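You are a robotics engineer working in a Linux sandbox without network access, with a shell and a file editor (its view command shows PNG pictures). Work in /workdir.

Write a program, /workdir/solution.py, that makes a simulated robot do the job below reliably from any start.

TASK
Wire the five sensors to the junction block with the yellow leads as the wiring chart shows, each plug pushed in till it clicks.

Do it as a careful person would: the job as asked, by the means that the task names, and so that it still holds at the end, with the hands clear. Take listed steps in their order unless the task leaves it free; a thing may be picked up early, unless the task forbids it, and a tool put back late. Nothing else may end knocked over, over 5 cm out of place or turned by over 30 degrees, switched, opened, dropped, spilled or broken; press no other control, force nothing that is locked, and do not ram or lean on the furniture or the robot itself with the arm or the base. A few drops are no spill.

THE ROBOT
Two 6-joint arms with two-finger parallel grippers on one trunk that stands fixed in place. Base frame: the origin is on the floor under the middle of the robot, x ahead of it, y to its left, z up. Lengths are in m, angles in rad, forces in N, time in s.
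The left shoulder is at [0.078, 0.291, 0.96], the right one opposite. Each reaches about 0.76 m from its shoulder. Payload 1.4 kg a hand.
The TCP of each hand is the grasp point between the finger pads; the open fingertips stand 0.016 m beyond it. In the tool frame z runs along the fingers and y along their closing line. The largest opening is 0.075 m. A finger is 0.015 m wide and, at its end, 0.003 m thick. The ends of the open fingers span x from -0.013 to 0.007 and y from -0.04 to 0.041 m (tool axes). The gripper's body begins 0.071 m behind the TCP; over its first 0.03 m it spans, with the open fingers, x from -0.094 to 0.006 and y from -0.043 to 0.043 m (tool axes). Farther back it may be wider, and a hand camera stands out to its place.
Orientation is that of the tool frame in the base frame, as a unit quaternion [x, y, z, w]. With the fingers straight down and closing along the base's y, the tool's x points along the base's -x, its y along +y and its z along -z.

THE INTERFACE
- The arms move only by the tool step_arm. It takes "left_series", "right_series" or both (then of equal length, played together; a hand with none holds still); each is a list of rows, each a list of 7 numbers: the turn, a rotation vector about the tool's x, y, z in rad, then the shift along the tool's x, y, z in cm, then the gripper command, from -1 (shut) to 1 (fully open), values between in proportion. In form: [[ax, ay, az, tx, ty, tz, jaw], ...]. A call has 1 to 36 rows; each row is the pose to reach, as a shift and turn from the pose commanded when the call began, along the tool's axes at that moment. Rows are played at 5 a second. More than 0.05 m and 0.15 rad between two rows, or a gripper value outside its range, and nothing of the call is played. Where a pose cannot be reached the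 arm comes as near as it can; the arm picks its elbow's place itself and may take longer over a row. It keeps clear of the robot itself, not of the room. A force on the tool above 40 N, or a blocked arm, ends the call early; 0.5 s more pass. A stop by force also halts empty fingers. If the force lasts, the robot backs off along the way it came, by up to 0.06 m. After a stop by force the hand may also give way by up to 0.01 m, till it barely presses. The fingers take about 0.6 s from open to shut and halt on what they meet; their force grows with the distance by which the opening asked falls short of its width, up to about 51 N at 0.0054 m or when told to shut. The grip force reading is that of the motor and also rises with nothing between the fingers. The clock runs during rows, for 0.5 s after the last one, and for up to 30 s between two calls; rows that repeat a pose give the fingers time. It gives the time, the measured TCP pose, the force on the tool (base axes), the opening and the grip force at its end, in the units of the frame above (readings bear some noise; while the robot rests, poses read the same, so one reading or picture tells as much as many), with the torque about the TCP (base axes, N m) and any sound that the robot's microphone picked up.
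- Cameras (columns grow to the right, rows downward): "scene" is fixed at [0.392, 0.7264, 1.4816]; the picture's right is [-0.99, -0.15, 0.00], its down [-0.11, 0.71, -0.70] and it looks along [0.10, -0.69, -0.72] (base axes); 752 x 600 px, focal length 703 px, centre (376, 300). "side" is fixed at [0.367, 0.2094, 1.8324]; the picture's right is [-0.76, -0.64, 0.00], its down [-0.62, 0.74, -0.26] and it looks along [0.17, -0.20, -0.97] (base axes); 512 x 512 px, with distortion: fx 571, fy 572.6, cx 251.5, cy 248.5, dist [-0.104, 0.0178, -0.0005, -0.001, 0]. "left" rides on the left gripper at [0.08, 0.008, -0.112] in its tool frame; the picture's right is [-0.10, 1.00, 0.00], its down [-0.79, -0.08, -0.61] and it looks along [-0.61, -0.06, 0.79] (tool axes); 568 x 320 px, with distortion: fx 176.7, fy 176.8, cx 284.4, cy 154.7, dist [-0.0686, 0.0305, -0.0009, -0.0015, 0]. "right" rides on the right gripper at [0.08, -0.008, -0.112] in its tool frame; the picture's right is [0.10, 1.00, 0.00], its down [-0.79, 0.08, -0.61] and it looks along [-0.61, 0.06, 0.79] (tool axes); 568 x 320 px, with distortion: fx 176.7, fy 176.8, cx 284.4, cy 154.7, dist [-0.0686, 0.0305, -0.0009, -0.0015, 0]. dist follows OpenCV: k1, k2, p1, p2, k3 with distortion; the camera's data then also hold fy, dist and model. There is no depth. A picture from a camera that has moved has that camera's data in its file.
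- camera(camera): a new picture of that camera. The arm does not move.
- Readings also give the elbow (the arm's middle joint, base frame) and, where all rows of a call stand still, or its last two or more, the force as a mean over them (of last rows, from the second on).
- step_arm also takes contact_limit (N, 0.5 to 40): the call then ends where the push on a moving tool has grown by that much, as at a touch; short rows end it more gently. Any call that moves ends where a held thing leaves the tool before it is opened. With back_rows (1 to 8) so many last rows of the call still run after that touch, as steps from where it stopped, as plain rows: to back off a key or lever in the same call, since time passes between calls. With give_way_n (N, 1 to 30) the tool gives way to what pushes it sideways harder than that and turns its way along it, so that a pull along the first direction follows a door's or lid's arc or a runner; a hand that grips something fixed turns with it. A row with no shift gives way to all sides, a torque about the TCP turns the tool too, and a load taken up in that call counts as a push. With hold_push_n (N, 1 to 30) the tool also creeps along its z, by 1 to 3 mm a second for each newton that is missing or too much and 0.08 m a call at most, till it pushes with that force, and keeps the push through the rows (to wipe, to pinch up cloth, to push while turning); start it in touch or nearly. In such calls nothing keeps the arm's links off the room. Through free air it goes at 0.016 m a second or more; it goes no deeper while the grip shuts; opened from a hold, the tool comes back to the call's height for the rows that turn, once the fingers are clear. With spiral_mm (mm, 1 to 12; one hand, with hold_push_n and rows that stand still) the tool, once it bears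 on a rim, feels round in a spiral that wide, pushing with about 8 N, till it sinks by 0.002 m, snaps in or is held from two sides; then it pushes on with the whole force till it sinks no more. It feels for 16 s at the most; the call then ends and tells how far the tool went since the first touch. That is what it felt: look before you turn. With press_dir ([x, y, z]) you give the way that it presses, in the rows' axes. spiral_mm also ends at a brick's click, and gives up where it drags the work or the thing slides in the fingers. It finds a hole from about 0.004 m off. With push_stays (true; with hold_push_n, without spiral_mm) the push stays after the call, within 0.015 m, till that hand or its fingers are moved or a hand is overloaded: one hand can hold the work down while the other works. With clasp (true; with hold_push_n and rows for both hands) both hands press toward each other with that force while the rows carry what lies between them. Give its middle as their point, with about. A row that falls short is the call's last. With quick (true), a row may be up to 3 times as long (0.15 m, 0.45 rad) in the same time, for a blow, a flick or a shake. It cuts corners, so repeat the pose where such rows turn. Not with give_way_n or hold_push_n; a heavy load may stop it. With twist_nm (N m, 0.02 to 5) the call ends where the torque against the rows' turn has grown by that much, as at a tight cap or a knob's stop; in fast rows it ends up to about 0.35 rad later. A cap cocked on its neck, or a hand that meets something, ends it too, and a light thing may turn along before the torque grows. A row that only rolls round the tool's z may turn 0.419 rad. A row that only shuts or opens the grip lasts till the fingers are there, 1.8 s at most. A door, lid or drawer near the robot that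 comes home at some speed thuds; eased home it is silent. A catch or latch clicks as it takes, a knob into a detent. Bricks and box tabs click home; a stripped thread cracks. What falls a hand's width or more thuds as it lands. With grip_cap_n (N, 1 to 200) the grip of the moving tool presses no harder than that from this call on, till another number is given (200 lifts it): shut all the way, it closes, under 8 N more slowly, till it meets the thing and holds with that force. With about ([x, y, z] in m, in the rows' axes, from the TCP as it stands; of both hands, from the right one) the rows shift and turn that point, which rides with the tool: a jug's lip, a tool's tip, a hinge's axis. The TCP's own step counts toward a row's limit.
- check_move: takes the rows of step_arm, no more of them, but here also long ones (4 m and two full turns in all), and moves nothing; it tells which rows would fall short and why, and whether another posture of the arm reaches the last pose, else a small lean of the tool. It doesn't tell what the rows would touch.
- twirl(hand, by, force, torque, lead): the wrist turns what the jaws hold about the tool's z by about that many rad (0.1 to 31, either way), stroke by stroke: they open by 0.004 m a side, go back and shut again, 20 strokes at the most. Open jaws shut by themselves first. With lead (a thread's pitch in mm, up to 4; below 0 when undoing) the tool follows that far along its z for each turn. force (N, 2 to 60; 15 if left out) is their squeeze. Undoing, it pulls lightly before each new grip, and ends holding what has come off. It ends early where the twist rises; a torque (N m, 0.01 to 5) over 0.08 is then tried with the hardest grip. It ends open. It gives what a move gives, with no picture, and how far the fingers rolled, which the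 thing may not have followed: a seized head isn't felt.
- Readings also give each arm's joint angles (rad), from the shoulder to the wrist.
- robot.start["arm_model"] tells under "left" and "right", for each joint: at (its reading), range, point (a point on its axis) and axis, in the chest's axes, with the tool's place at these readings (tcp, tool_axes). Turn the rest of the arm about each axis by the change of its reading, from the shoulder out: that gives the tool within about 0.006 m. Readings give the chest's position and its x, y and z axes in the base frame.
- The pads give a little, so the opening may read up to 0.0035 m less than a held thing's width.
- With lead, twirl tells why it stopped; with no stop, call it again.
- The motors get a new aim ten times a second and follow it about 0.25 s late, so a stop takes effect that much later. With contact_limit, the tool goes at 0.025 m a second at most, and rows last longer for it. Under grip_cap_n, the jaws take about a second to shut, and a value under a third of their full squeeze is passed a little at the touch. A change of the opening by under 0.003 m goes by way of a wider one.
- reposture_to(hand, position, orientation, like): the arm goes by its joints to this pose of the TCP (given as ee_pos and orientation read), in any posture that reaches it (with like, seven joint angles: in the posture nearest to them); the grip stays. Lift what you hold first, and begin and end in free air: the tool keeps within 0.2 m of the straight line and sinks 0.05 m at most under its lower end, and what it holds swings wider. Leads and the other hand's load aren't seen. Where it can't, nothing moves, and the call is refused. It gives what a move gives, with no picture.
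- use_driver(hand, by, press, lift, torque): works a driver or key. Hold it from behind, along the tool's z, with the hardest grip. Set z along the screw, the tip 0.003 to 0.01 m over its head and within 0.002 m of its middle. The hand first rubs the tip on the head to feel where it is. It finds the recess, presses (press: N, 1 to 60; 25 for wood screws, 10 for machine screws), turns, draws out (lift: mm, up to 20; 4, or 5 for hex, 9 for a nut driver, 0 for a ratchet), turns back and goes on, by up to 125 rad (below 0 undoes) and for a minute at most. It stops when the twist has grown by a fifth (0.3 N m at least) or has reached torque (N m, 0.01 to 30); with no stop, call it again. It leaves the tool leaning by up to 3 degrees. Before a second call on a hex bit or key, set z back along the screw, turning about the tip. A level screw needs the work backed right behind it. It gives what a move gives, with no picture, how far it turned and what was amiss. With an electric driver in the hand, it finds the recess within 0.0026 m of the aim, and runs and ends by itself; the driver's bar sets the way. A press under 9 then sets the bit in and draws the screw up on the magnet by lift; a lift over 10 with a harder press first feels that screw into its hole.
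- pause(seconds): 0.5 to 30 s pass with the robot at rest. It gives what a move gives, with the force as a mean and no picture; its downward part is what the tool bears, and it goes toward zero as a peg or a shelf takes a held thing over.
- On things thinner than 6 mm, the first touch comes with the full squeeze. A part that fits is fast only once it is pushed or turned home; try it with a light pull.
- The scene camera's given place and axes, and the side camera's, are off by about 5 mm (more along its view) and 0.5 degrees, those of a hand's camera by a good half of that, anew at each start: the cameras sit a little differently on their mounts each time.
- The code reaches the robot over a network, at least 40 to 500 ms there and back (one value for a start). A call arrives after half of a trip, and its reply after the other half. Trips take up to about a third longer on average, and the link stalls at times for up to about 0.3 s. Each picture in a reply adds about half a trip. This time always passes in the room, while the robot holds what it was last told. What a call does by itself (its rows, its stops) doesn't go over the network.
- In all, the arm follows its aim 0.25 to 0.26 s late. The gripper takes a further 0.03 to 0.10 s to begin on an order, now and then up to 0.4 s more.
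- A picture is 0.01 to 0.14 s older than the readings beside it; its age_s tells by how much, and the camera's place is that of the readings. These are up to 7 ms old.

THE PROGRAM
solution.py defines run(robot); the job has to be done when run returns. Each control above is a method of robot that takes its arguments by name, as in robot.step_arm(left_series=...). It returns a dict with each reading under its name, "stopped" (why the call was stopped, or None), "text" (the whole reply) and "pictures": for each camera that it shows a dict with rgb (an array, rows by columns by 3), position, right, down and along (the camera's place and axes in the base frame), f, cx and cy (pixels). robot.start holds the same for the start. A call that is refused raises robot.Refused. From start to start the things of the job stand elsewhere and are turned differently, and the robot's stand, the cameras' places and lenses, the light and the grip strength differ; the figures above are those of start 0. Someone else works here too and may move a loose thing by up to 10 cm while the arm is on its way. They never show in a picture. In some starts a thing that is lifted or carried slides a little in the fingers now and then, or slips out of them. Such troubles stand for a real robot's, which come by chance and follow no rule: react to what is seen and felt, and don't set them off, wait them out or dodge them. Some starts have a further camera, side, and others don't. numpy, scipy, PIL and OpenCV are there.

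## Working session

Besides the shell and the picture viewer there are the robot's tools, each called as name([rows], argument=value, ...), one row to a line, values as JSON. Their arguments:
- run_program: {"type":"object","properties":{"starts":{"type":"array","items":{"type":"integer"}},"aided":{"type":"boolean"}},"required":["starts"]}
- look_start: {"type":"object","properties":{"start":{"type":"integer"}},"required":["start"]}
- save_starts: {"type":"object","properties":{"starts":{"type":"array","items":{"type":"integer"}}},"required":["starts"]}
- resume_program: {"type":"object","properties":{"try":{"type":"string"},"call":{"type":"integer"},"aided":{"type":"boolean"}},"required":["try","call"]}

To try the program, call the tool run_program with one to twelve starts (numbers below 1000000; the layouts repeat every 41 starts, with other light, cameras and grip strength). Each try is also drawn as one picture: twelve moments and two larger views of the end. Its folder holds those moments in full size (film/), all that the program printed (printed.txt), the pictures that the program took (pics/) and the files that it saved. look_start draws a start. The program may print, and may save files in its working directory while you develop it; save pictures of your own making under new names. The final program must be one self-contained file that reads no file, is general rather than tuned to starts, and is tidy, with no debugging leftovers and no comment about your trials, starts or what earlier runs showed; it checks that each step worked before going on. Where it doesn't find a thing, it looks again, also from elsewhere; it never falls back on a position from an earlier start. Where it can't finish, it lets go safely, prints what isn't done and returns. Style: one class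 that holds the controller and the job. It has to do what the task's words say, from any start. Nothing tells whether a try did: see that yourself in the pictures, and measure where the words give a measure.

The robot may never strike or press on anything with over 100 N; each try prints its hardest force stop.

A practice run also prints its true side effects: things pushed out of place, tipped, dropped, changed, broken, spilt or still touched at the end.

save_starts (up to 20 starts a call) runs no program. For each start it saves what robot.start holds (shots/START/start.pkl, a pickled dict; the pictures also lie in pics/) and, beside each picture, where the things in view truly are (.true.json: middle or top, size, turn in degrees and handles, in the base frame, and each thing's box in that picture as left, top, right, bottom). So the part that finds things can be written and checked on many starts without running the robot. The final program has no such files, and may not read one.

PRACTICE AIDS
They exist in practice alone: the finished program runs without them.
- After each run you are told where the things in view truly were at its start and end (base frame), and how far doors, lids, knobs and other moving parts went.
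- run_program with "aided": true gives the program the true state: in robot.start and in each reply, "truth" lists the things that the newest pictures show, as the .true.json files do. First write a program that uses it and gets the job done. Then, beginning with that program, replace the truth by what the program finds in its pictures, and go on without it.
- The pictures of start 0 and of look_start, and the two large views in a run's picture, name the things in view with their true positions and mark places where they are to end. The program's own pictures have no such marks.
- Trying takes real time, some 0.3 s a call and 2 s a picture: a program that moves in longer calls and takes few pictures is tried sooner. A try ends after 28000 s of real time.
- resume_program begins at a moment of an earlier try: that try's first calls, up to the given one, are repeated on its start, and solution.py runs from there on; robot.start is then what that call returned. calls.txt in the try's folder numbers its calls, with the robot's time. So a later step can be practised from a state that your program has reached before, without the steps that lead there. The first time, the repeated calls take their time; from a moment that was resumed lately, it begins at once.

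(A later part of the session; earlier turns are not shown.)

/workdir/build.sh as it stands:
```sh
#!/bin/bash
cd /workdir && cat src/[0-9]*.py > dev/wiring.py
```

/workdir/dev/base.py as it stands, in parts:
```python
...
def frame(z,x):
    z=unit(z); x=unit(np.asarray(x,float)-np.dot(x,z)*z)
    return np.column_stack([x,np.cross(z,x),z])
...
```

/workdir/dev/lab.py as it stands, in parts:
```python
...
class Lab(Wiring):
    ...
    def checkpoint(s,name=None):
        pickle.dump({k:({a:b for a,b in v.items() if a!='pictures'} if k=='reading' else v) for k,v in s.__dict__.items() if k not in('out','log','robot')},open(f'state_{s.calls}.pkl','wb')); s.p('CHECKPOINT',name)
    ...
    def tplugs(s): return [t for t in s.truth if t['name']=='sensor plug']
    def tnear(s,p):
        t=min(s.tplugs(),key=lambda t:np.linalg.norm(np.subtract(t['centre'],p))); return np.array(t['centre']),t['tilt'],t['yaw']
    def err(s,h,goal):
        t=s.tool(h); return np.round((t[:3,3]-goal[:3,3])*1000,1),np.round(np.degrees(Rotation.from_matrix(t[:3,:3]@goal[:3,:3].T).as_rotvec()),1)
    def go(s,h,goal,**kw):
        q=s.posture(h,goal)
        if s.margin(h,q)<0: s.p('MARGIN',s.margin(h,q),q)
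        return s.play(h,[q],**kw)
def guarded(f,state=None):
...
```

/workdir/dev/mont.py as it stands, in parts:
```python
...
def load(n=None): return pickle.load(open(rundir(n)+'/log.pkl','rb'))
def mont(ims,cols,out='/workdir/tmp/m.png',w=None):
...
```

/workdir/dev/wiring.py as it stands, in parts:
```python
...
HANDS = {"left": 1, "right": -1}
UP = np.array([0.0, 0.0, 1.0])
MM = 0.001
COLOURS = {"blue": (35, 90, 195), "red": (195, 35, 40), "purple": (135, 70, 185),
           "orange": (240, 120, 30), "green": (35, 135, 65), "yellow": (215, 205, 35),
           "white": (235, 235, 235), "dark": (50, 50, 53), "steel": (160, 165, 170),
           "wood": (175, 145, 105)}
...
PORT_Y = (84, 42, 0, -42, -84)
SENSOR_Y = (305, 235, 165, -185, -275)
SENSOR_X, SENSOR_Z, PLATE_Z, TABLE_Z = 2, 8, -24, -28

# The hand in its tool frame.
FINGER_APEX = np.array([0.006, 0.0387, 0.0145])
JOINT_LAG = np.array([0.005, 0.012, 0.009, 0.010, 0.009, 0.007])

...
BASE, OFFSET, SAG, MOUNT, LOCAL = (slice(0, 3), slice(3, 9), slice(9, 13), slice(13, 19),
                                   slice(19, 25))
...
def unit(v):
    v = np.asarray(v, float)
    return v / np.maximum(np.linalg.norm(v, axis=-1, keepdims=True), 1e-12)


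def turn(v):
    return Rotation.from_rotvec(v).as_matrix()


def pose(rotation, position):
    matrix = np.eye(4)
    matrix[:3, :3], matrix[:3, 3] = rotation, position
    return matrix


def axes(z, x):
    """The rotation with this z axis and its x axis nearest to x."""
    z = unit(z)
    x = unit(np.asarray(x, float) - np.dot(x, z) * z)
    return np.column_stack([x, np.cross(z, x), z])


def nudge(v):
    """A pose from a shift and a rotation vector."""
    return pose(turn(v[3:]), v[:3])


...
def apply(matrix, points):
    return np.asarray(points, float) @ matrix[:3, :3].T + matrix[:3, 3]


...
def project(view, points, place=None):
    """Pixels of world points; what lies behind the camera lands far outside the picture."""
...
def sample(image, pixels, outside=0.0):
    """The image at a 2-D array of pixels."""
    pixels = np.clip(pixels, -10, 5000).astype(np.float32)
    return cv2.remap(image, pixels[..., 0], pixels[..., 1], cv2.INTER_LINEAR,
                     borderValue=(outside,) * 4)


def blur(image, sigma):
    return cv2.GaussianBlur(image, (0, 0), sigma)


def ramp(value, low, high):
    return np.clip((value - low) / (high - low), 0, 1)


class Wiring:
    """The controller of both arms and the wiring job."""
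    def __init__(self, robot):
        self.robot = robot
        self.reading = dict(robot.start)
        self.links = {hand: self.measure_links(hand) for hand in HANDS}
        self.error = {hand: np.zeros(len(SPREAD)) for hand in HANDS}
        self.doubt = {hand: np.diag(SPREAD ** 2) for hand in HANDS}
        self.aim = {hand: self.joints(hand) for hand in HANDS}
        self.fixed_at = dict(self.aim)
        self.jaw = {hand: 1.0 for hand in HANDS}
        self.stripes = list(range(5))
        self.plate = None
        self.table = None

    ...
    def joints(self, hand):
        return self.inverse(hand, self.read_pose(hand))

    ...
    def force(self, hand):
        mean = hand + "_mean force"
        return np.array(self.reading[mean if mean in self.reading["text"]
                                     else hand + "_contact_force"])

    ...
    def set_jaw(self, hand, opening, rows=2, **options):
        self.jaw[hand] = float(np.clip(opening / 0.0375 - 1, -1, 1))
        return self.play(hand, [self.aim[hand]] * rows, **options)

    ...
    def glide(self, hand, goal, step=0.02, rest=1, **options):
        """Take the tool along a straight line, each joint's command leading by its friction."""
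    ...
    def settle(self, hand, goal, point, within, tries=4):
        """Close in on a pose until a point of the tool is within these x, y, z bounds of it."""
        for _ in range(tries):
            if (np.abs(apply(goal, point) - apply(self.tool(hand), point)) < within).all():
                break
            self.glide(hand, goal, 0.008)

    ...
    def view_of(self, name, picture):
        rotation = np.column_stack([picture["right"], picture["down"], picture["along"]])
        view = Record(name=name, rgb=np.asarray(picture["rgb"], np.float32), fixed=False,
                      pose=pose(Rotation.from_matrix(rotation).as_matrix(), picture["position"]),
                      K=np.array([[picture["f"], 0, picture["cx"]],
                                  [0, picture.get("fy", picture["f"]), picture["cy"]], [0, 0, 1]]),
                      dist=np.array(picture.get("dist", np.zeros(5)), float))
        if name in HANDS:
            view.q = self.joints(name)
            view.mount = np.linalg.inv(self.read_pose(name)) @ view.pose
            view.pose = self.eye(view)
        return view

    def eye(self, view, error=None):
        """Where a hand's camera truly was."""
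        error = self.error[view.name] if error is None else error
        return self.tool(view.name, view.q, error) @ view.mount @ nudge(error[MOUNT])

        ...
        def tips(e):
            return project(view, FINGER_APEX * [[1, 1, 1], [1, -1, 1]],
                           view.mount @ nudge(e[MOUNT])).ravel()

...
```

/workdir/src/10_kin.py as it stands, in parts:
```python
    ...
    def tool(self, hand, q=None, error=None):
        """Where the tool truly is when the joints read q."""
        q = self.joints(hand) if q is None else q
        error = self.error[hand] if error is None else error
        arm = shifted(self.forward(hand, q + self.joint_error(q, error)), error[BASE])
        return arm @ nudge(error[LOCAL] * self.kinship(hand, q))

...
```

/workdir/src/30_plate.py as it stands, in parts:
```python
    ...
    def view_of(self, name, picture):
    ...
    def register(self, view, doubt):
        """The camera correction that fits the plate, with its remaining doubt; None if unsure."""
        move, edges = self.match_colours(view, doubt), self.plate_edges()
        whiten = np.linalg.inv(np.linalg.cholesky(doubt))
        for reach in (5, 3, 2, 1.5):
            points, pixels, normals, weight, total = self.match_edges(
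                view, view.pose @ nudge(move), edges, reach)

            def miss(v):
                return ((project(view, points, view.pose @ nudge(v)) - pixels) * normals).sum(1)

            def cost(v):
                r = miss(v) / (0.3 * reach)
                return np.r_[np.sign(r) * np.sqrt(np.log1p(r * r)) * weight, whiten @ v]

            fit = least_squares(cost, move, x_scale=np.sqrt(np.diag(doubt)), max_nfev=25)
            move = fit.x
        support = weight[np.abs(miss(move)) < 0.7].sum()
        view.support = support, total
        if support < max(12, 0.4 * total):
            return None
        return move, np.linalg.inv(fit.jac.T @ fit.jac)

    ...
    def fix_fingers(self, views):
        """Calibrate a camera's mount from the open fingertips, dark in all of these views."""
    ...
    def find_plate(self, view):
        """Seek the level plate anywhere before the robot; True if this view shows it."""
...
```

View /workdir/tmp/m.png

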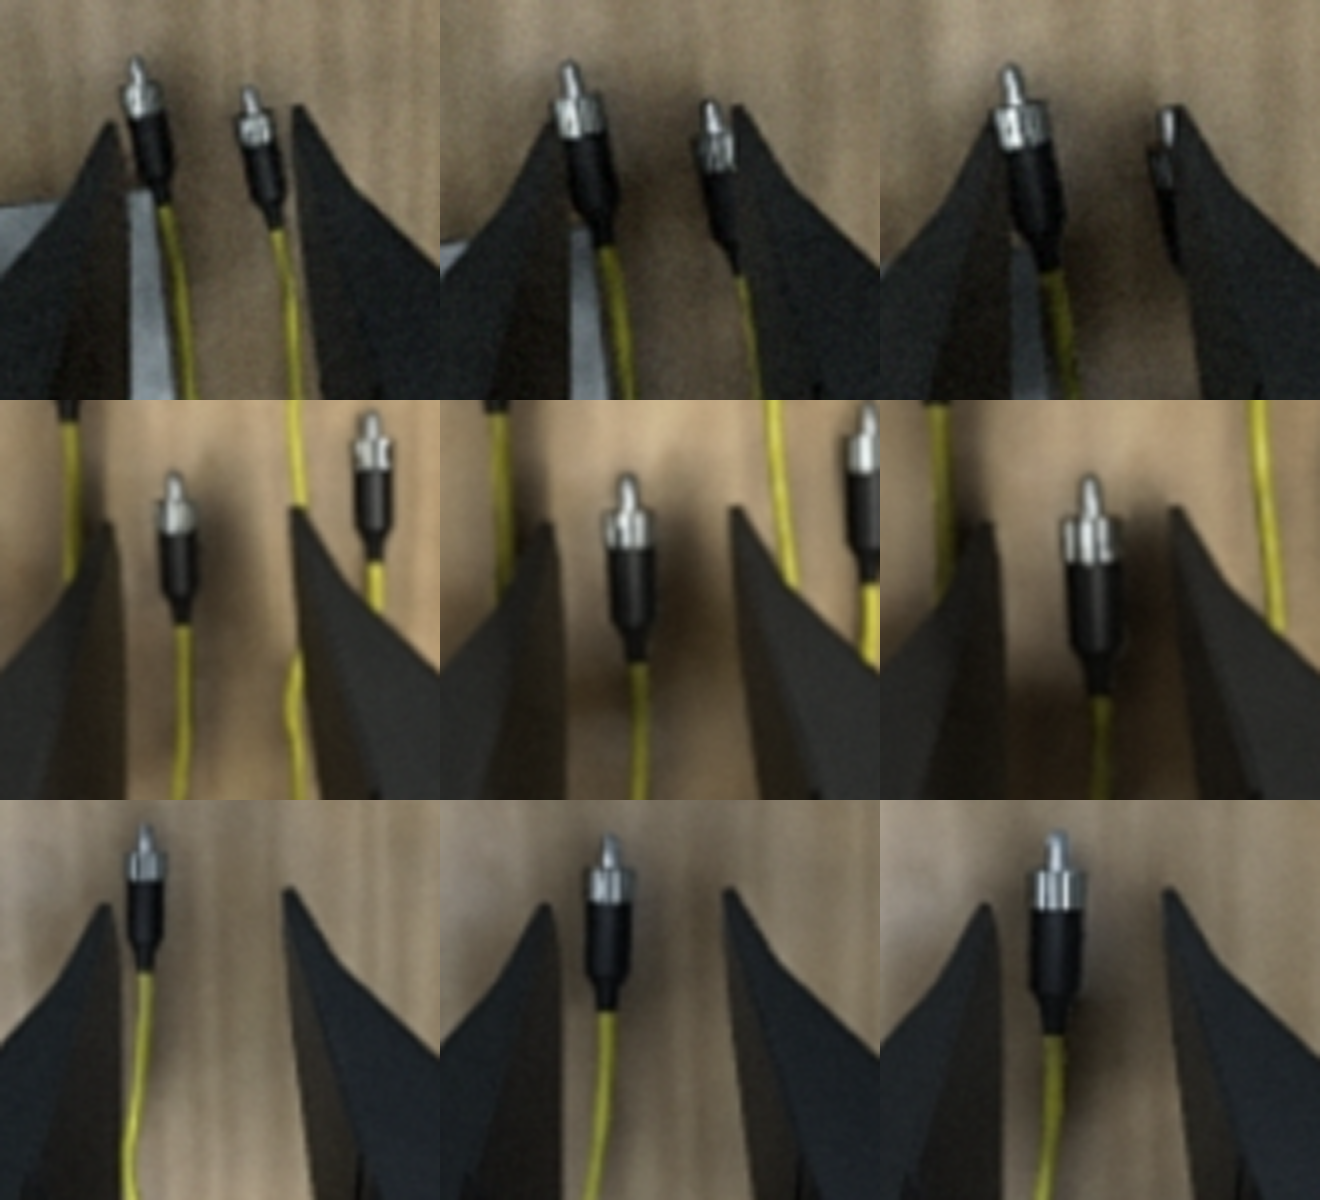

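```bash
cd /workdir; python3 - <<'EOF'
s=open('src/00_head.py').read()
s=s.replace('''JOINT_LAG =''','''FINGER = np.array([(7, 0, 15), (-4, 0, 15), (7, 3, 15), (7, 0, -60), (7, 30, -50),
                   (-94, 0, -50)]) * MM
JOINT_LAG =''')
s=s.replace('''# The hand in its tool frame.''','''# A plug from its tip back, in mm: where each part begins and ends, its radius and its look.
BLACK, METAL, CABLE = range(3)
PLUG = ((0, 10, 2.2, METAL), (10, 19, 6.5, METAL), (19, 37.5, 6.2, BLACK), (37.5, 49, 3, BLACK),
        (49, 57, 2, CABLE))
PLUG_RADIUS, PIN, WAIST, TAIL = 0.0065, 0.010, 0.028, 0.049

# The hand in its tool frame.''')
open('src/00_head.py','w').write(s)
s=open('src/30_plate.py').read()
s=s.replace('''            view.q = self.joints(name)
''','''            view.q, view.opening = self.joints(name), self.reading[name + "_opening"]
''')
open('src/30_plate.py','w').write(s)
EOF
cat > src/40_plug.py <<'EOF'

    # --------------------------------------------------------------- seeing plugs

    def finger_mask(self, view):
        """1 where a view is free of its hand's fingers."""
        mask = np.ones(view.rgb.shape[:2], np.float32)
        if view.name in HANDS:
            camera = view.mount @ nudge(self.error[view.name][MOUNT])
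            for side in (1, -1):
                finger = project(view, (FINGER + [0, view.opening / 2, 0]) * [1, side, 1], camera)
                cv2.fillConvexPoly(mask, cv2.convexHull(np.round(finger).astype(np.int32)), 0)
                mask[int(finger[3, 1]):, 160:-160] = 0
        return mask

    def lead_maps(self, view):
        """How black, metallic and cable-yellow each pixel is, judged against the wood."""
        rgb = view.rgb + 4
        r, g, b = np.moveaxis(rgb, 2, 0)
        wooden = (r > 1.15 * b) & (r < 2.3 * b) & (g < 0.95 * r) & (g > 0.65 * r) & (r > 60)
        wood = np.median(rgb[wooden], 0) if wooden.sum() > 500 else COLOURS["wood"]
        r, g, b = np.moveaxis(np.log(rgb / wood), 2, 0)
        cable = ramp(g - b, 0.12, 0.4) * ramp(g - r, 0, 0.08) * ramp(g, -1.6, -1.1)
        black = ramp(np.exp(g), 0.7, 0.3) * (1 - cable) * ramp(b - r, -0.15, 0.15)
        metal = ramp(b - r, 0.04, 0.25) * (1 - 0.6 * black)
        free = self.finger_mask(view)
        return np.dstack([black, metal, cable, np.ones_like(free)]).astype(np.float32) * free[..., None]

    @staticmethod
    def plug_pattern():
        """Points in and around a plug's outline, with the weight of each map at each."""
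        rows = []
        for begin, end, radius, look in PLUG + ((-4, 0, 2.2, None),):
            count = round((end - begin) / 2.2)
            for along, side in itertools.product(
                    begin + (np.arange(count) + 0.5) * (end - begin) / count, (1, -1)):
                weights = np.eye(3)[METAL if look is None else look]
                if look is None:
                    rows.append([along, side, *-weights, 0.5])
                    continue
                rows.append([along, side * (radius - 1.3), *weights, -0.5])
                rows.append([along, side * (radius + 1.3), *-weights, 0.5])
                if radius > 5:
                    rows.append([along, side * 1.8, *weights, -0.5])
        rows = np.array(rows)
        return rows[:, :1] * MM, rows[:, 1:2] * MM, rows[:, 2:] / (0.5 * len(rows))

    def plug_score(self, view, tips, ways):
        """How well plugs with these tips, pointing these ways, match a view: 1 at best."""
        if not hasattr(view, "maps"):
            view.maps = blur(self.lead_maps(view), 0.6)
        along, across, weights = self.pattern
        beside = unit(np.cross(ways, tips - view.pose[:3, 3]))
        points = tips[:, None] - along * ways[:, None] + across * beside[:, None]
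        return (sample(view.maps, project(view, points)) * weights).sum((1, 2))

    @staticmethod
    def climb(score, spread, draws=1500):
        """The offsets within about this spread that maximise a score, and that score."""
        random = np.random.default_rng(0)
        tries = random.uniform(-1, 1, (draws, len(spread)))
        for width in (0.15, 0.07, 0.03, 0.012, 0):
            values = score(tries * spread)
            best = tries[np.argsort(-values)[:10]]
            tries = np.vstack([best, np.repeat(best, 25, 0)
                               + width * random.normal(size=(250, len(spread)))])
        return best[0] * spread, values.max()

    def fit_plug(self, view, waist, way, reach=0.015, swing=0.5):
        """The lying plug that a view shows near this one: its waist, its way and the match."""
        def plugs(offsets):
            return (waist + offsets * [1, 1, 0],
                    turn(offsets * UP) @ way)

        def score(offsets):
            waists, ways = plugs(offsets)
            return self.plug_score(view, waists + WAIST * ways, ways)

        offsets, match = self.climb(score, [reach, reach, swing])
        return *plugs(offsets), match
EOF
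sed -i 's/        self.plate = None/        self.pattern = self.plug_pattern()\n        self.plate = None/' src/00_head.py
./build.sh; cat > dev/vis.py <<'EOF'
import sys; sys.path.insert(0,'/workdir/dev')
from wiring import *; from mont import *; import time
np.set_printoptions(precision=4,suppress=True,linewidth=170)
def W(i=0): return Wiring(Record(start=pickle.load(open(f'/workdir/shots/{i}/start.pkl','rb'))))
def V(w,l):
    w.plate=l['plate']; w.error=l['error']; w.reading=l['r']
    if w.plate is not None: w.table=w.plate[2,3]+TABLE_Z*MM
    return Record(rgb=l['pic']['rgb'].astype(np.float32),**{k:v for k,v in l['view'].items() if k!='maps'})
def outline(v,tip,way):
    b=unit(np.cross(way,tip-v.pose[:3,3])); P=[]
    for a,e,r,_ in PLUG: P+=[(a,r),(e,r)]
    P=np.array(P+[(a,-r) for a,r in P[::-1]])*MM
    return project(v,tip-P[:,:1]*way+P[:,1:]*b)
def crop(img,c,polys=(),r=45,z=4,pts=()):
    x0,y0=int(c[0])-r,int(c[1])-r
    im=cv2.warpAffine(np.clip(img,0,255).astype(np.uint8),np.array([[z,0,-x0*z],[0,z,-y0*z]],float),(2*r*z,2*r*z),flags=cv2.INTER_CUBIC)
    for k,p in enumerate(polys): cv2.polylines(im,[np.round((p-[x0,y0])*z*16).astype(np.int32)],True,[(255,0,255),(0,255,255),(0,255,0)][k%3],1,cv2.LINE_AA,4)
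    for p in pts: cv2.circle(im,tuple(np.round((p-[x0,y0])*z).astype(int).tolist()),2,(255,0,0),-1)
    return im
EOF
python3 - <<'EOF'
import sys; sys.path.insert(0,'/workdir/dev')
from vis import *
w=W(); ims=[]
for r,c in (('9_0',[.506,.372]),('9_5',[.557,.355]),('9_8',[.569,.335])):
    L=load(r)
    for i in (9,10,11):
        v=V(w,L[i]); v.opening=0.035; t=time.time()
        p,d,m=w.fit_plug(v,np.r_[c,w.table+PLUG_RADIUS],np.array([0,1.,0]),0.02); print(r,p,d,m,time.time()-t)
        ims.append(crop(v.rgb,[290,150],[outline(v,p+WAIST*d,d)],40))
    ims.append(crop(v.maps[...,:3]*200+55*v.maps[...,3:],[290,170],[],80,2))
mont(ims,4)
EOF
```

```text
9_0 [0.5028 0.3664 0.7502] [-0.088   0.9961  0.    ] 0.4415138343518431 0.11292600631713867
9_0 [0.503  0.3652 0.7502] [-0.0868  0.9962  0.    ] 0.4378481522417683 0.07827258110046387
9_0 [0.5069 0.3606 0.7502] [-0.0879  0.9961  0.    ] 0.4562808487153716 0.07068514823913574
9_5 [0.5624 0.3458 0.7544] [0.01 1.   0.  ] 0.38157683994733926 0.06363844871520996
9_5 [0.5623 0.3453 0.7544] [0.0282 0.9996 0.    ] 0.40819793792836595 0.06870412826538086
9_5 [0.5629 0.3451 0.7544] [0.0314 0.9995 0.    ] 0.49031686950757203 0.06566810607910156
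9_8 [0.5705 0.3286 0.7467] [0.0818 0.9966 0.    ] 0.5764948501830187 0.059420108795166016
9_8 [0.5702 0.329  0.7467] [0.1228 0.9924 0.    ] 0.5728808367293272 0.06090903282165527
9_8 [0.5705 0.329  0.7467] [0.1174 0.9931 0.    ] 0.5729169063340647 0.060259342193603516
```

View /workdir/tmp/m.png

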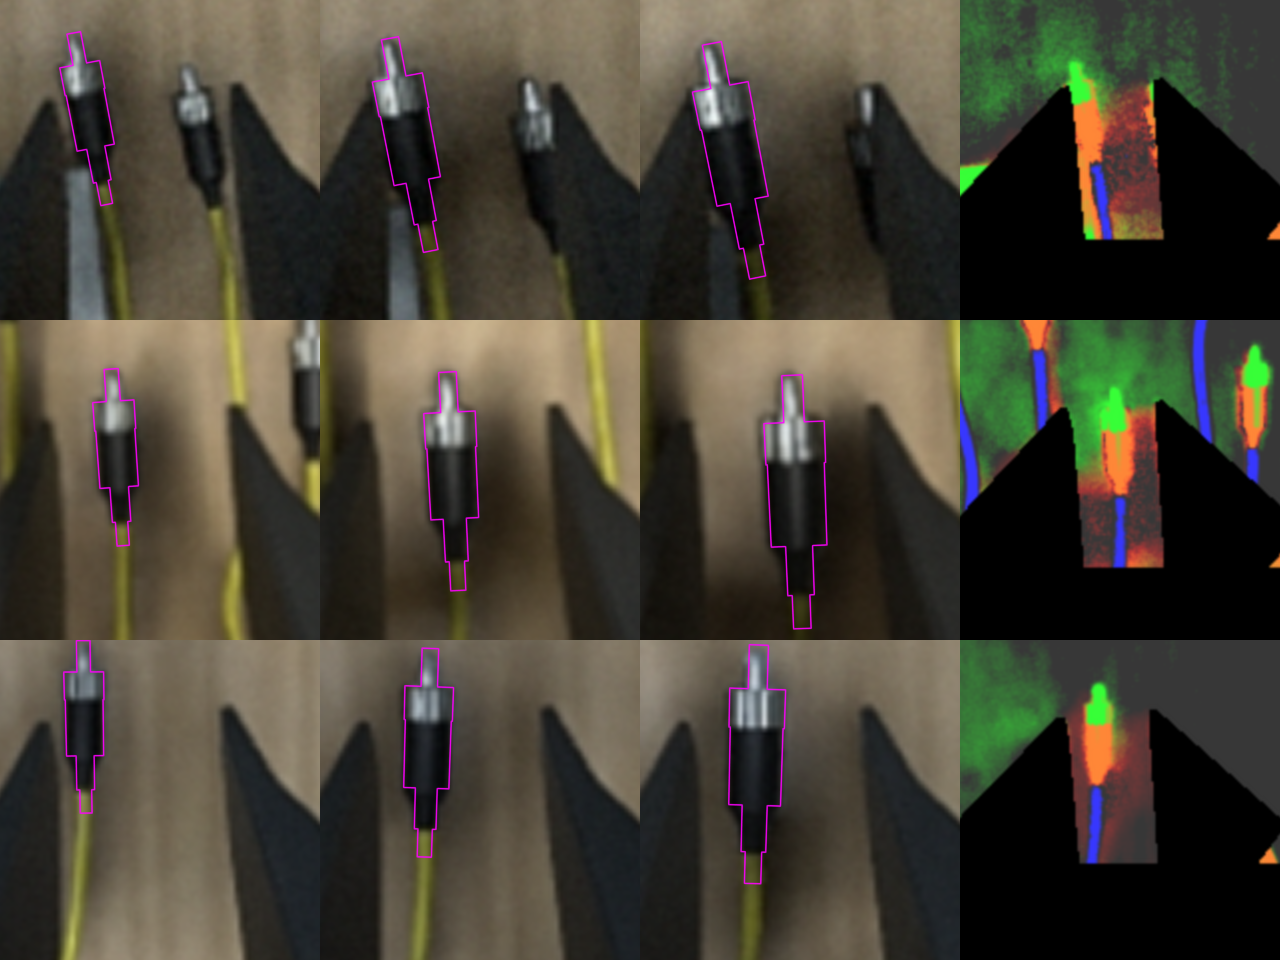

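```bash
cd /workdir; sed -i 's/if support < max(12, 0.4 \* total):/if support < max(30, 0.45 * total):/' src/30_plate.py; ./build.sh
cat >> dev/lab.py <<'EOF'
PARK=lambda s: pose(axes([0.3,0,-1],[-1,0,0]),[0.25,0.5*s,1.0])
def setup(w,hands=('right','left')):
    views={h:[w.view_of(h,w.robot.start['pictures'][h])] for h in HANDS}
    for h,s in HANDS.items():
        w.go(h,PARK(s)); views[h].append(w.look(h,False))
    v=w.look('scene'); w.p(w.find_plate(v),w.plate[:3,3]); w.T0=w.tplugs()
    for h in hands:
        s=HANDS[h]
        for k,(p,z,x) in enumerate((([0.0,0.16*s,0.12],[0.3,0,-1],[-1,0,0]),([0.0,0.14*s,0.08],[0.3,0.1*s,-1],[0,s,0]),([-0.0,0.14*s,0.09],[0.8,-0.3*s,-1],[-1,0,0]))):
            g=pose(axes(z,x),apply(w.plate,p)); w.go(h,g)
            e0=w.tool(h); v=w.look(h); views[h].append(v)
            w.p(h,k,v.fixed,np.round(v.support),'moved',*w.err(h,e0))
            if k==1: w.p('fingers',w.fix_fingers(views[h]))
        if h!=hands[-1]: w.go(h,PARK(s))
def lk(w,h,tag=''):
    e0=w.tool(h); v=w.look(h,tag=tag); w.p('look',tag,v.fixed,np.round(v.support),'moved',*w.err(h,e0)); return v
def pick(w,h,c,way,th,lean=0.0,back=0.028):
    c=np.r_[c[:2],w.table+PLUG_RADIUS]; w.set_jaw(h,0.035)
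    def G(dz):
        R=turn(lean*way)@axes(way*np.sin(th)-UP*np.cos(th),way)
        low=(FINGER[:2]@R.T)[:,2].min(); g=np.array([0,0,(PLUG_RADIUS+low)/R[2,2]])
        return pose(R,c+(WAIST-back)*way-R@g+dz*UP)
    w.go(h,G(0.08))
    for dz in (0.04,0.015):
        v=lk(w,h,'pick'); c,way,m=w.fit_plug(v,c,way,0.018); w.p(c,way,m); w.glide(h,G(dz)); w.p(*w.err(h,G(dz)))
    v=lk(w,h,'pick'); c,way,m=w.fit_plug(v,c,way,0.01); w.p(c,way,m)
    w.settle(h,G(0.012),np.zeros(3),[0.002,0.002,0.004]); w.p('F',w.force(h))
    for dz in (0.004,0,-0.004):
        w.glide(h,G(dz),0.003,rest=2); w.p(dz,*w.err(h,G(0)),'F',w.force(h))
    w.set_jaw(h,0,rows=3); w.p('open',w.reading[h+'_opening'],w.reading[h+'_gripper_force'],*w.err(h,G(0)),w.force(h))
    T=np.linalg.inv(w.tool(h)); w.tip=apply(T,c+WAIST*way)*[1,0,1]; w.way=unit((T[:3,:3]@way)*[1,0,1]); w.p('tip',w.tip,w.way)
    lk(w,h,'shut'); w.p(w.tnear(c))
    w.glide(h,G(0.08)); lk(w,h,'lift'); w.p(w.tnear(w.tool(h)[:3,3]),w.reading[h+'_opening'],w.force(h))
def upright(w,p,az,tilt=0):
    f=np.array([np.cos(az),np.sin(az),0])
    R=turn(tilt*np.cross(UP,f))@axes(-UP,f)@axes(w.way,[-w.way[2],0,w.way[0]]).T
    return pose(R,p-R@w.tip)
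def sock(w,k): return apply(w.plate,np.array([0,PORT_Y[k],0] if k<5 else [SENSOR_X,SENSOR_Y[k-5],SENSOR_Z])*MM)
EOF
cat > solution.py <<'EOF'
import sys; sys.path.insert(0,'/workdir/dev')
from lab import *
def job(w):
    setup(w); h='left'
    c=np.array(min(w.T0,key=lambda t:np.hypot(t['centre'][0]-w.plate[0,3]-0.13,0.3*(t['centre'][1]-0.33)))['centre']); w.p('plug',c)
    w.checkpoint()
    pick(w,h,c,np.array([0,1.,0]),0.5)
    w.checkpoint()
    S=sock(w,6); az=np.arctan2(S[1]-0.3,S[0]-0.06)
    w.go(h,upright(w,S+0.07*UP,az)); lk(w,h,'over'); w.p(w.tnear(w.tool(h)[:3,3]))
    g=upright(w,S+0.025*UP,az); w.glide(h,g); lk(w,h,'over'); w.p(w.tnear(w.tool(h)[:3,3]),*w.err(h,g))
    g=upright(w,S+0.008*UP,az); w.settle(h,g,w.tip,[0.001,0.001,0.002]); lk(w,h,'over'); w.p(w.tnear(w.tool(h)[:3,3]),*w.err(h,g),w.force(h))
    w.look('scene')
    w.checkpoint()
    g=upright(w,S+0.004*UP,az); w.settle(h,g,w.tip,[0.001,0.001,0.002]); w.p(*w.err(h,g))
    for dz in (0,-4,-8,-12,-16,-20,-25):
        w.glide(h,upright(w,S+dz*MM*UP,az),0.003,rest=2); w.look(h,False,tag=str(dz)); w.p(dz,w.tnear(w.tool(h)[:3,3]),*w.err(h,upright(w,S,az)),w.force(h))
    w.look('scene')
run=guarded(job)
EOF
```

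```text
(no output)
```

run_program(starts=[0,5], aided=true)

```text
start 0: the program ran to its end; ended at 108 s after 65 calls; force stops 5, the hardest at 43 N; side effects: none; picture: runs/010_start0/film.png
truly, at the start (base frame, m): sensor lead middle [0.532, 0.096, 0.743]; sensor plug middle [0.506, 0.372, 0.747], turned -171.0 degrees; sensor plug middle [0.557, -0.18, 0.747], turned 17.0 degrees; sensor lead middle [0.594, -0.066, 0.743]; sensor plug middle [0.583, 0.2, 0.747], turned 19.0 degrees; sensor plug middle [0.59, -0.336, 0.747], turned 11.0 degrees; sensor lead middle [0.631, -0.052, 0.743]; sensor plug middle [0.63, 0.225, 0.747], turned 6.0 degrees; sensor plug middle [0.631, -0.33, 0.747], turned 4.0 degrees; sensor lead middle [0.575, 0.084, 0.744]; sensor plug middle [0.543, 0.359, 0.747], turned 1.0 degrees; sensor plug middle [0.611, -0.19, 0.747], turned -87.0 degrees; sensor lead middle [0.72, -0.034, 0.743]; sensor plug middle [0.751, 0.241, 0.747], turned -5.0 degrees; sensor plug middle [0.69, -0.31, 0.747], turned -6.0 degrees; foot bush middle [0.447, -0.558, 0.755], turned 180.0 degrees
truly, at the end (base frame, m): sensor lead middle [0.532, 0.096, 0.743]; sensor plug middle [0.506, 0.372, 0.747], turned 21.0 degrees; sensor plug middle [0.557, -0.18, 0.747], turned 13.0 degrees; sensor lead middle [0.594, -0.066, 0.743]; sensor plug middle [0.583, 0.2, 0.747], turned 18.0 degrees; sensor plug middle [0.59, -0.336, 0.747], turned 11.0 degrees; sensor lead middle [0.631, -0.052, 0.743]; sensor plug middle [0.63, 0.225, 0.747], turned 6.0 degrees; sensor plug middle [0.631, -0.33, 0.747], turned 4.0 degrees; sensor lead middle [0.575, 0.084, 0.744]; sensor plug middle [0.543, 0.359, 0.747], turned 1.0 degrees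; sensor plug middle [0.611, -0.19, 0.747], turned -87.0 degrees; sensor lead middle [0.72, -0.034, 0.743]; sensor plug middle [0.751, 0.241, 0.747], turned -5.0 degrees; sensor plug middle [0.69, -0.31, 0.747], turned -6.0 degrees; foot bush middle [0.447, -0.558, 0.755], turned 180.0 degrees

start 5: the program ran to its end; ended at 78 s after 59 calls; force stops 0; side effects: sw lead5 a is still touched; picture: runs/010_start5/film.png
truly, at the start (base frame, m): sensor lead middle [0.48, 0.232, 0.743]; sensor plug middle [0.495, 0.509, 0.747], turned -2.0 degrees; sensor plug middle [0.465, -0.045, 0.747], turned -3.0 degrees; sensor lead middle [0.515, 0.144, 0.743]; sensor plug middle [0.527, 0.421, 0.747], turned -2.0 degrees; sensor plug middle [0.503, -0.133, 0.747], turned -2.0 degrees; sensor lead middle [0.585, 0.218, 0.743]; sensor plug middle [0.612, 0.494, 0.747], turned -3.0 degrees; sensor plug middle [0.558, -0.058, 0.747], turned -2.0 degrees; sensor lead middle [0.622, 0.093, 0.743]; sensor plug middle [0.623, 0.37, 0.747], turned 1.0 degrees; sensor plug middle [0.62, -0.185, 0.747], turned 0.0 degrees; sensor lead middle [0.55, 0.078, 0.743]; sensor plug middle [0.557, 0.355, 0.747], turned -1.0 degrees; sensor plug middle [0.544, -0.199, 0.747], turned -1.0 degrees; foot bush middle [0.397, -0.408, 0.755], turned 180.0 degrees
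truly, at the end (base frame, m): sensor lead middle [0.48, 0.232, 0.743]; sensor plug middle [0.495, 0.509, 0.747], turned -2.0 degrees; sensor plug middle [0.465, -0.045, 0.747], turned -3.0 degrees; sensor lead middle [0.515, 0.144, 0.743]; sensor plug middle [0.527, 0.421, 0.747], turned -1.0 degrees; sensor plug middle [0.503, -0.133, 0.747], turned -1.0 degrees; sensor lead middle [0.585, 0.218, 0.743]; sensor plug middle [0.612, 0.494, 0.747], turned -3.0 degrees; sensor plug middle [0.558, -0.058, 0.747], turned -1.0 degrees; sensor lead middle [0.622, 0.093, 0.743]; sensor plug middle [0.623, 0.37, 0.747], turned 1.0 degrees; sensor plug middle [0.62, -0.185, 0.747], turned 0.0 degrees; sensor lead middle [0.502, 0.195, 0.794]; sensor plug middle [0.436, 0.376, 0.793], turned 11.0 degrees; sensor plug middle [0.541, -0.058, 0.747], turned -168.0 degrees; guide bush middle [0.397, -0.498, 0.753], turned 180.0 degrees
```

```bash
cd /workdir; cat runs/010_start*/out.txt | sed 's/array//g' | cut -c1-200; python3 dev/mont.py 10_5 "[12,13,14,16,17,18,22,25,26]" 3
```

```text
[5 4s] True [ 0.4652 -0.0171  0.772 ]
[7 11s] right 0 True [161. 173.] moved [-0.7 -8.8 -0.9] [-1.1  1.   3.2]
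[9 15s] right 1 True [70. 90.] moved [ 1.8 -2.6 -0.4] [-0.1  0.2  0.1]
[9 15s] fingers True
[11 19s] right 2 True [150. 172.] moved [-3.2  0.  -2.7] [-0.2  0.2  0.2]
[14 26s] left 0 True [192. 203.] moved [-1.1 -5.6 -1.2] [-0.1 -0.9  0.2]
[16 30s] left 1 True [ 87. 107.] moved [ 0.5  1.1 -0.4] [ 0.1 -0.1  0.2]
[16 30s] fingers True
[18 35s] left 2 True [158. 180.] moved [-0.9 -0.5 -1.4] [ 0.4 -0.1 -0.3]
[18 35s] plug [0.583 0.2   0.747]
[18 35s] CHECKPOINT None
[19 36s] MARGIN -0.38150858083707795 [-0.3941  1.6636 -1.7858  1.9174  0.4538  1.1307]
[21 40s] look pick True [ 64. 127.] moved [ 2.1 -0.5 -2.4] [-0.1  0.2  0.4]
[21 40s] [0.5864 0.1884 0.7505] [-0.4473  0.8944  0.    ] 0.15839482332073593
[22 40s]    >> step_arm left hand out of reach, approached as far as the arm can: row 1 (row 1: joint 4 at its end (1 is at the shoulder); short by 0.009 m and 0.052 rad)
[22 42s] [-69.3  39.9  14.2] [ -0.5   1.  -22.4]
[23 42s] look pick True [ 68. 129.] moved [ 0.3 -1.9 -0.3] [-0.1  0.1 -0. ]
[23 42s] [0.5826 0.199  0.7505] [-0.7375  0.6754  0.    ] 0.13492476515328783
[24 42s]    >> step_arm left hand out of reach, approached as far as the arm can: row 1 (row 1: joint 4 at its end (1 is at the shoulder); short by 0.007 m and 0.052 rad)
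[24 44s] [-73.4  29.2  31. ] [ -0.9   1.4 -40.7]
[25 44s] look pick True [ 73. 130.] moved [-0.1 -0.   0.4] [-0.   0.1 -0. ]
[25 44s] [0.5874 0.1901 0.7505] [-0.4951  0.8689  0.    ] 0.1401987651401474
[26 44s]    >> step_arm left hand out of reach, approached as far as the arm can: row 1 (row 1: joint 4 at its end (1 is at the shoulder); short by 0.006 m and 0.035 rad)
[27 45s]    >> step_arm left hand out of reach, approached as far as the arm can: row 1 (row 1: joint 4 at its end (1 is at the shoulder); short by 0.006 m and 0.035 rad)
[28 46s]    >> step_arm left hand out of reach, approached as far as the arm can: row 1 (row 1: joint 4 at its end (1 is at the shoulder); short by 0.005 m and 0.035 rad)
[29 47s]    >> step_arm left hand out of reach, approached as far as the arm can: row 1 (row 1: joint 4 at its end (1 is at the shoulder); short by 0.007 m and 0.035 rad)
[29 48s] F [-8.9  3.5  0.7]
[30 48s]    >> step_arm left hand out of reach, approached as far as the arm can: row 2 (row 2: joint 4 at its end (1 is at the shoulder); short by 0.003 m and 0.017 rad)
[30 49s] 0.004 [-83.2  39.8  28.3] [ -0.9   1.7 -19.5] F [-4.2  1.2  1. ]
[31 49s]    >> step_arm left hand out of reach, approached as far as the arm can: row 2 (row 2: joint 4 at its end (1 is at the shoulder); short by 0.003 m and 0.017 rad)
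[31 50s] 0 [-83.2  39.6  25.4] [ -0.9   1.3 -19.1] F [-0.9  0.2  2.8]
[32 50s]    >> step_arm left hand out of reach, approached as far as the arm can: row 2 (row 2: joint 4 at its end (1 is at the shoulder); short by 0.004 m and 0.017 rad)
[32 51s] -0.004 [-83.6  38.9  23.3] [ -1.    1.2 -18.7] F [-0.4  0.2  4.5]
[33 53s] open 0.0 39.4 [-89.9  38.4  11.5] [ -1.5   2.6 -17.7] [-1.77  0.69  1.87]
[33 53s] tip [-0.0298  0.      0.0026] [ 0.8731 -0.      0.4875]
[34 53s] look shut True [ 93. 119.] moved [-0.2  0.2 -0.6] [0.  0.1 0. ]
[34 53s] (([0.583, 0.2  , 0.747]), 90, 19.0)
[35 53s]    >> step_arm left hand out of reach, approached as far as the arm can: row 1 (row 1: joint 4 at its end (1 is at the shoulder); short by 0.005 m and 0.052 rad)
[36 54s] look lift True [ 90. 119.] moved [-0.  -0.3 -0.3] [0.  0.1 0. ]
[36 54s] (([0.583, 0.2  , 0.747]), 90, 19.0) 0.0 [-4.3  1.3  1.7]
[36 54s] CHECKPOINT None
[37 54s]    >> step_arm stops so far: 1, the hardest at 40 N
[37 54s]    >> step_arm stopped in row 11 (left hand): the force on the tool passed its limit at 40 N (the readings are from after the stop); the commanded pose is now the measured one
[38 58s] look over True [ 86. 119.] moved [1.  0.1 0.7] [-0.1 -0.2  0. ]
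[38 58s] (([0.583, 0.2  , 0.747]), 90, 18.0)
[39 58s]    >> step_arm stops so far: 1, the hardest at 40 N
[40 61s] look over False [ 1. 15.] moved [-0. -0. -0.] [ 0.  0. -0.]
[40 61s] (([0.583, 0.2  , 0.747]), 90, 18.0) [12.7 -2.2 12.8] [-1.4 -3.6 -0.1]
[41 61s]    >> step_arm stops so far: 1, the hardest at 40 N
[42 63s]    >> step_arm stops so far: 1, the hardest at 40 N
[43 65s]    >> step_arm stops so far: 1, the hardest at 40 N
[44 67s]    >> step_arm stops so far: 1, the hardest at 40 N
[45 69s] look over False [ 5. 60.] moved [-0. -0. -0.] [ 0.  0. -0.]
[45 69s] (([0.583, 0.2  , 0.747]), 90, 18.0) [19.  -4.  27.7] [-1.3 -7.9 -0.1] [-6.5  1.   7.9]
[46 69s] CHECKPOINT None
[47 69s]    >> step_arm stops so far: 1, the hardest at 40 N
[48 72s]    >> step_arm stops so far: 1, the hardest at 40 N
[49 74s]    >> step_arm stops so far: 1, the hardest at 40 N
[50 76s]    >> step_arm stops so far: 1, the hardest at 40 N
[50 78s] [21.6 -4.4 31. ] [-1.5 -8.5 -0. ]
[51 78s]    >> step_arm stops so far: 1, the hardest at 40 N
[52 81s] 0 (([0.583, 0.2  , 0.747]), 90, 18.0) [21.6 -4.2 34.6] [-1.4 -8.5  0. ] [-7.56  1.5  13.49]
[53 81s]    >> step_arm stops so far: 1, the hardest at 40 N
[54 86s] -4 (([0.583, 0.2  , 0.747]), 90, 18.0) [21.8 -3.8 34.1] [-1.5 -8.5 -0. ] [-8.53  1.95 22.96]
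[55 86s]    >> step_arm stops so far: 1, the hardest at 40 N
[56 91s] -8 (([0.583, 0.2  , 0.747]), 90, 18.0) [22.  -3.5 33.7] [-1.4 -8.5  0. ] [-13.03   2.15  33.84]
[57 91s]    >> step_arm stops so far: 2, the hardest at 40 N
[57 91s]    >> step_arm stopped in row 17 (left hand): the force on the tool passed its limit at 40 N (the readings are from after the stop); the commanded pose is now the measured one
[58 95s] -12 (([0.583, 0.2  , 0.747]), 90, 18.0) [22.4 -4.1 36.9] [-1.7 -9.   0. ] [-0.1 -1.1  1. ]
[59 95s]    >> step_arm stops so far: 3, the hardest at 42 N
[59 95s]    >> step_arm stopped in row 17 (left hand): the force on the tool passed its limit at 42 N (the readings are from after the stop); the commanded pose is now the measured one
[60 100s] -16 (([0.583, 0.2  , 0.747]), 90, 18.0) [22.8 -4.7 38.5] [-1.8 -9.4  0. ] [0.2 0.4 0.2]
[61 100s]    >> step_arm stops so far: 4, the hardest at 42 N
[61 100s]    >> step_arm stopped in row 15 (left hand): the force on the tool passed its limit at 41 N (the readings are from after the stop); the commanded pose is now the measured one
[62 104s] -20 (([0.583, 0.2  , 0.747]), 90, 18.0) [22.6 -4.2 38.5] [-1.8 -9.6  0. ] [0.5 0.4 0.9]
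[63 104s]    >> step_arm stops so far: 5, the hardest at 43 N
[63 104s]    >> step_arm stopped in row 13 (left hand): the force on the tool passed its limit at 43 N (the readings are from after the stop); the commanded pose is now the measured one
[64 107s] -25 (([0.583, 0.2  , 0.747]), 90, 18.0) [22.8 -3.7 38.6] [-1.8 -9.6  0. ] [0.5 0.2 0.4]
[5 2s] True [0.419  0.1373 0.776 ]
[7 10s] right 0 True [159. 175.] moved [ 4.2 -2.7  5.2] [ 1.5 -0.7 -0.3]
[9 14s] right 1 True [69. 93.] moved [-2.6  1.3 -3.3] [-0.1  0.3  0.2]
[9 14s] fingers True
[11 18s] right 2 True [141. 166.] moved [-2.4  0.2 -1.6] [-0.4  0.2  0.4]
[14 25s] left 0 True [187. 201.] moved [ 6.5 -2.5  2.7] [-1.3 -0.9  1.5]
[16 28s] left 1 True [ 79. 108.] moved [-0.6  1.7 -0.9] [0.  0.  0.1]
[16 28s] fingers True
[18 33s] left 2 True [145. 177.] moved [-0.7 -0.3 -1.7] [ 0.1  0.3 -0.3]
[18 33s] plug [0.557 0.355 0.747]
[18 33s] CHECKPOINT None
[21 38s] look pick True [104. 132.] moved [ 1.4 -1.5 -2.5] [-0.3 -0.2  0. ]
[21 38s] [0.5627 0.3451 0.7545] [0.0195 0.9998 0.    ] 0.46404707920032007
[22 40s] [-1.7 -0.6 -2.8] [0.  0.4 0.1]
[23 40s] look pick True [119. 138.] moved [-0.2  0.7 -1.5] [0.1 0.5 0. ]
[23 40s] [0.5635 0.3455 0.7545] [0.0335 0.9994 0.    ] 0.46910533035230456
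[24 42s] [-0.3  0.3 -0.6] [ 0.2  0.1 -0.2]
[25 42s] look pick True [ 98. 112.] moved [ 0.1 -0.1 -0.9] [-0.   0.2  0. ]
[25 42s] [0.563  0.3462 0.7545] [0.0296 0.9996 0.    ] 0.4644010454543275
[25 42s] F [ 0.1 -0.4  1.2]
[26 44s] 0.004 [-3.9  0.3  0.8] [ 0.3  0.5 -0. ] F [-3.11  0.64  1.16]
[27 45s] 0 [-4.7  1.7 -1.7] [0.3 1.  0.3] F [-6.82  1.32  1.78]
[28 47s] -0.004 [-3.9  0.  -2. ] [ 0.3  0.9 -0.1] F [-0.49 -0.41  3.54]
[29 48s] open 0.0122 51.8 [-0.8 -0.1 -2. ] [ 0.2  0.1 -0.1] [-3.12  0.46  2.91]
[29 48s] tip [0.0255 0.     0.0216] [ 0.8763 -0.      0.4818]
[30 48s] look shut True [69. 80.] moved [-0.1 -0.3  0. ] [ 0.   0.1 -0. ]
[30 48s] (([0.556, 0.355, 0.747]), 91, 73.0)
[32 50s] look lift True [108. 133.] moved [ 0.3 -1.1 -1. ] [-0.1 -0.1 -0. ]
[32 50s] (([0.556, 0.354, 0.824]), 90, 49.0) 0.0122 [ 0.   0.1 -2.1]
[32 50s] CHECKPOINT None
[34 55s] look over False [28. 33.] moved [-0. -0. -0.] [ 0.  0. -0.]
[34 55s] (([0.419, 0.375, 0.867]), 2, 11.0)
[36 57s] look over True [65. 80.] moved [0.2 1.4 0.8] [ 0.2  0.1 -0. ]
[36 57s] (([0.42 , 0.375, 0.826]), 1, 11.0) [-0.9  0.3 -0.1] [0.1 0.2 0. ]
[41 61s] look over False [18. 39.] moved [-0. -0. -0.] [-0. -0.  0.]
[41 61s] (([0.422, 0.373, 0.808]), 1, 11.0) [-0.7  0.7 -1.6] [-0.1  0.2  0.1] [-0.6 -0.4  1.6]
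[42 61s] CHECKPOINT None
[44 64s] [ 0.2 -0.6 -0.4] [ 0.1  0.1 -0.2]
[46 65s] 0 (([0.422, 0.374, 0.802]), 1, 11.0) [-0.3  0.5  0.4] [-0.2 -0.2  0.3] [ 0.28 -0.06  1.22]
[48 67s] -4 (([0.424, 0.375, 0.802]), 1, 11.0) [ 1.9  0.  -0.2] [ 0.2 -0.9 -0.1] [-2.78 -0.74  3.98]
[50 68s] -8 (([0.429, 0.376, 0.802]), 2, 11.0) [ 5.9  0.8 -0.8] [ 0.5 -2.2 -0.1] [-2.53  0.03  4.15]
[52 71s] -12 (([0.43 , 0.376, 0.802]), 2, 11.0) [ 7.   1.9 -1.4] [ 0.5 -2.6  0.1] [-2.81 -1.58  5.11]
[54 73s] -16 (([0.433, 0.376, 0.802]), 3, 11.0) [ 9.3  2.1 -1.8] [ 0.7 -3.6 -0.1] [-4.54 -0.98  7.4 ]
[56 76s] -20 (([0.436, 0.376, 0.794]), 3, 11.0) [12.1  2.2 -9.2] [ 0.6 -3.2 -0.2] [ 1.39 -0.09  2.95]
[58 78s] -25 (([0.436, 0.376, 0.793]), 4, 11.0) [ 11.9   1.2 -11. ] [ 0.8 -4.1 -0.1] [0.32 0.58 4.29]Traceback (most recent call last):
  File "/workdir/dev/mont.py", line 18, in <module>
    mont([lab(L[i]['pic']['rgb'],f"{i} {L[i]['cam']} {L[i]['tag']}") for i in idx],int(sys.argv[3]) if len(sys.argv)>3 else 3,w=int(sys.argv[4]) if len(sys.argv)>4 else None)
              ~^^^
IndexError: list index out of range
```

View /workdir/tmp/m.png

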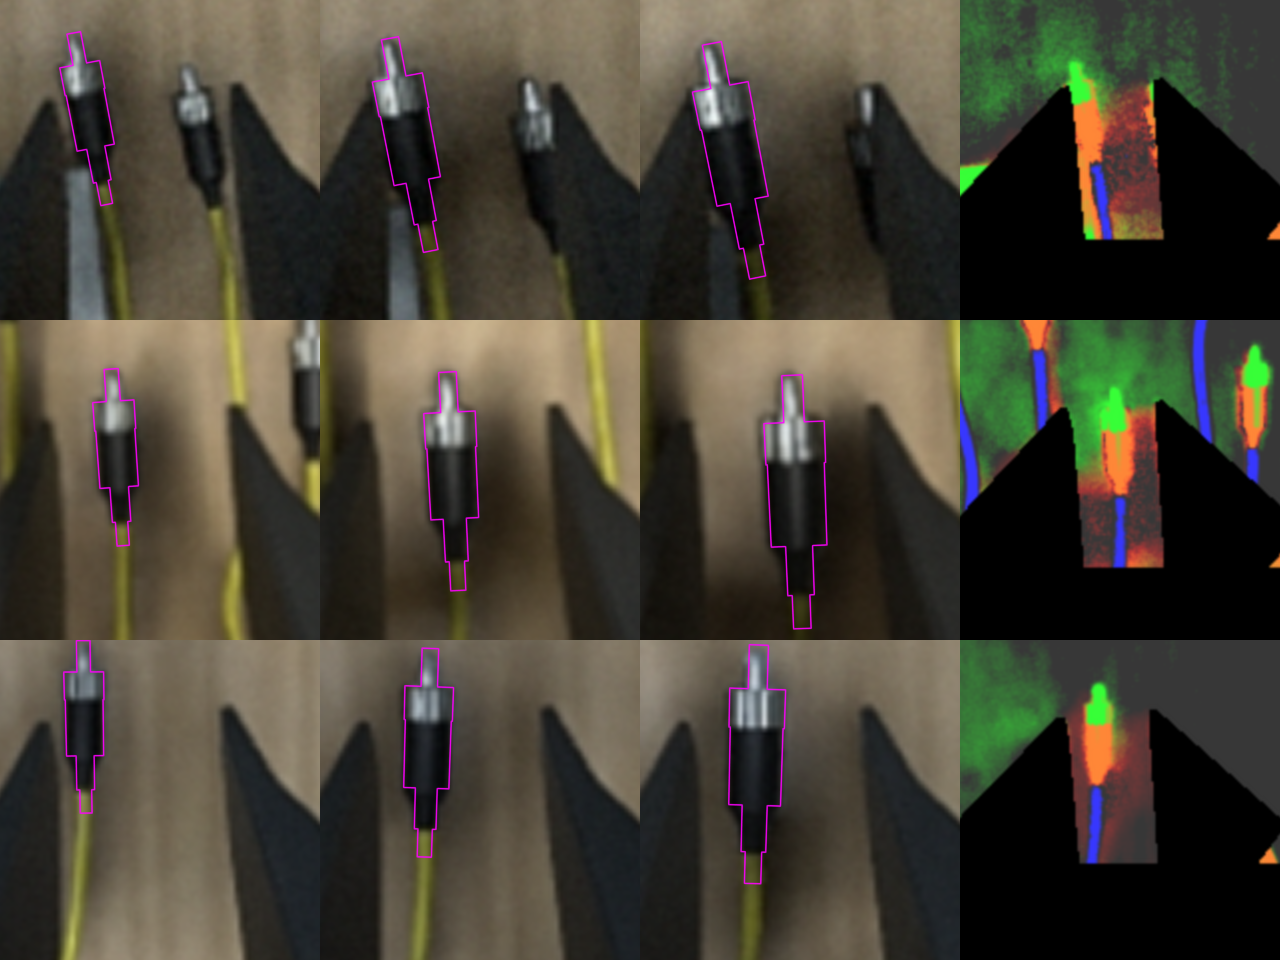

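```bash
cd /workdir; python3 - <<'EOF'
import sys; sys.path.insert(0,'/workdir/dev')
from vis import *
L=load('10_5'); print([(i,l['tag']) for i,l in enumerate(L)])
ims=[lab(L[i]['pic']['rgb'],L[i]['tag']) for i in (13,15,16,19)]
ims+=[L[17]['pic']['rgb'][100:520,100:668],load('10_0')[-1]['pic']['rgb'][150:570,184:]]
mont(ims,2)
EOF
```

```text
[(0, '2 '), (1, '4 '), (2, '5 '), (3, '7 '), (4, '9 '), (5, '11 '), (6, '14 '), (7, '16 '), (8, '18 '), (9, '21 pick'), (10, '23 pick'), (11, '25 pick'), (12, '30 shut'), (13, '32 lift'), (14, '34 over'), (15, '36 over'), (16, '41 over'), (17, '42 '), (18, '46 0'), (19, '48 -4'), (20, '50 -8'), (21, '52 -12'), (22, '54 -16'), (23, '56 -20'), (24, '58 -25'), (25, '59 ')]
```

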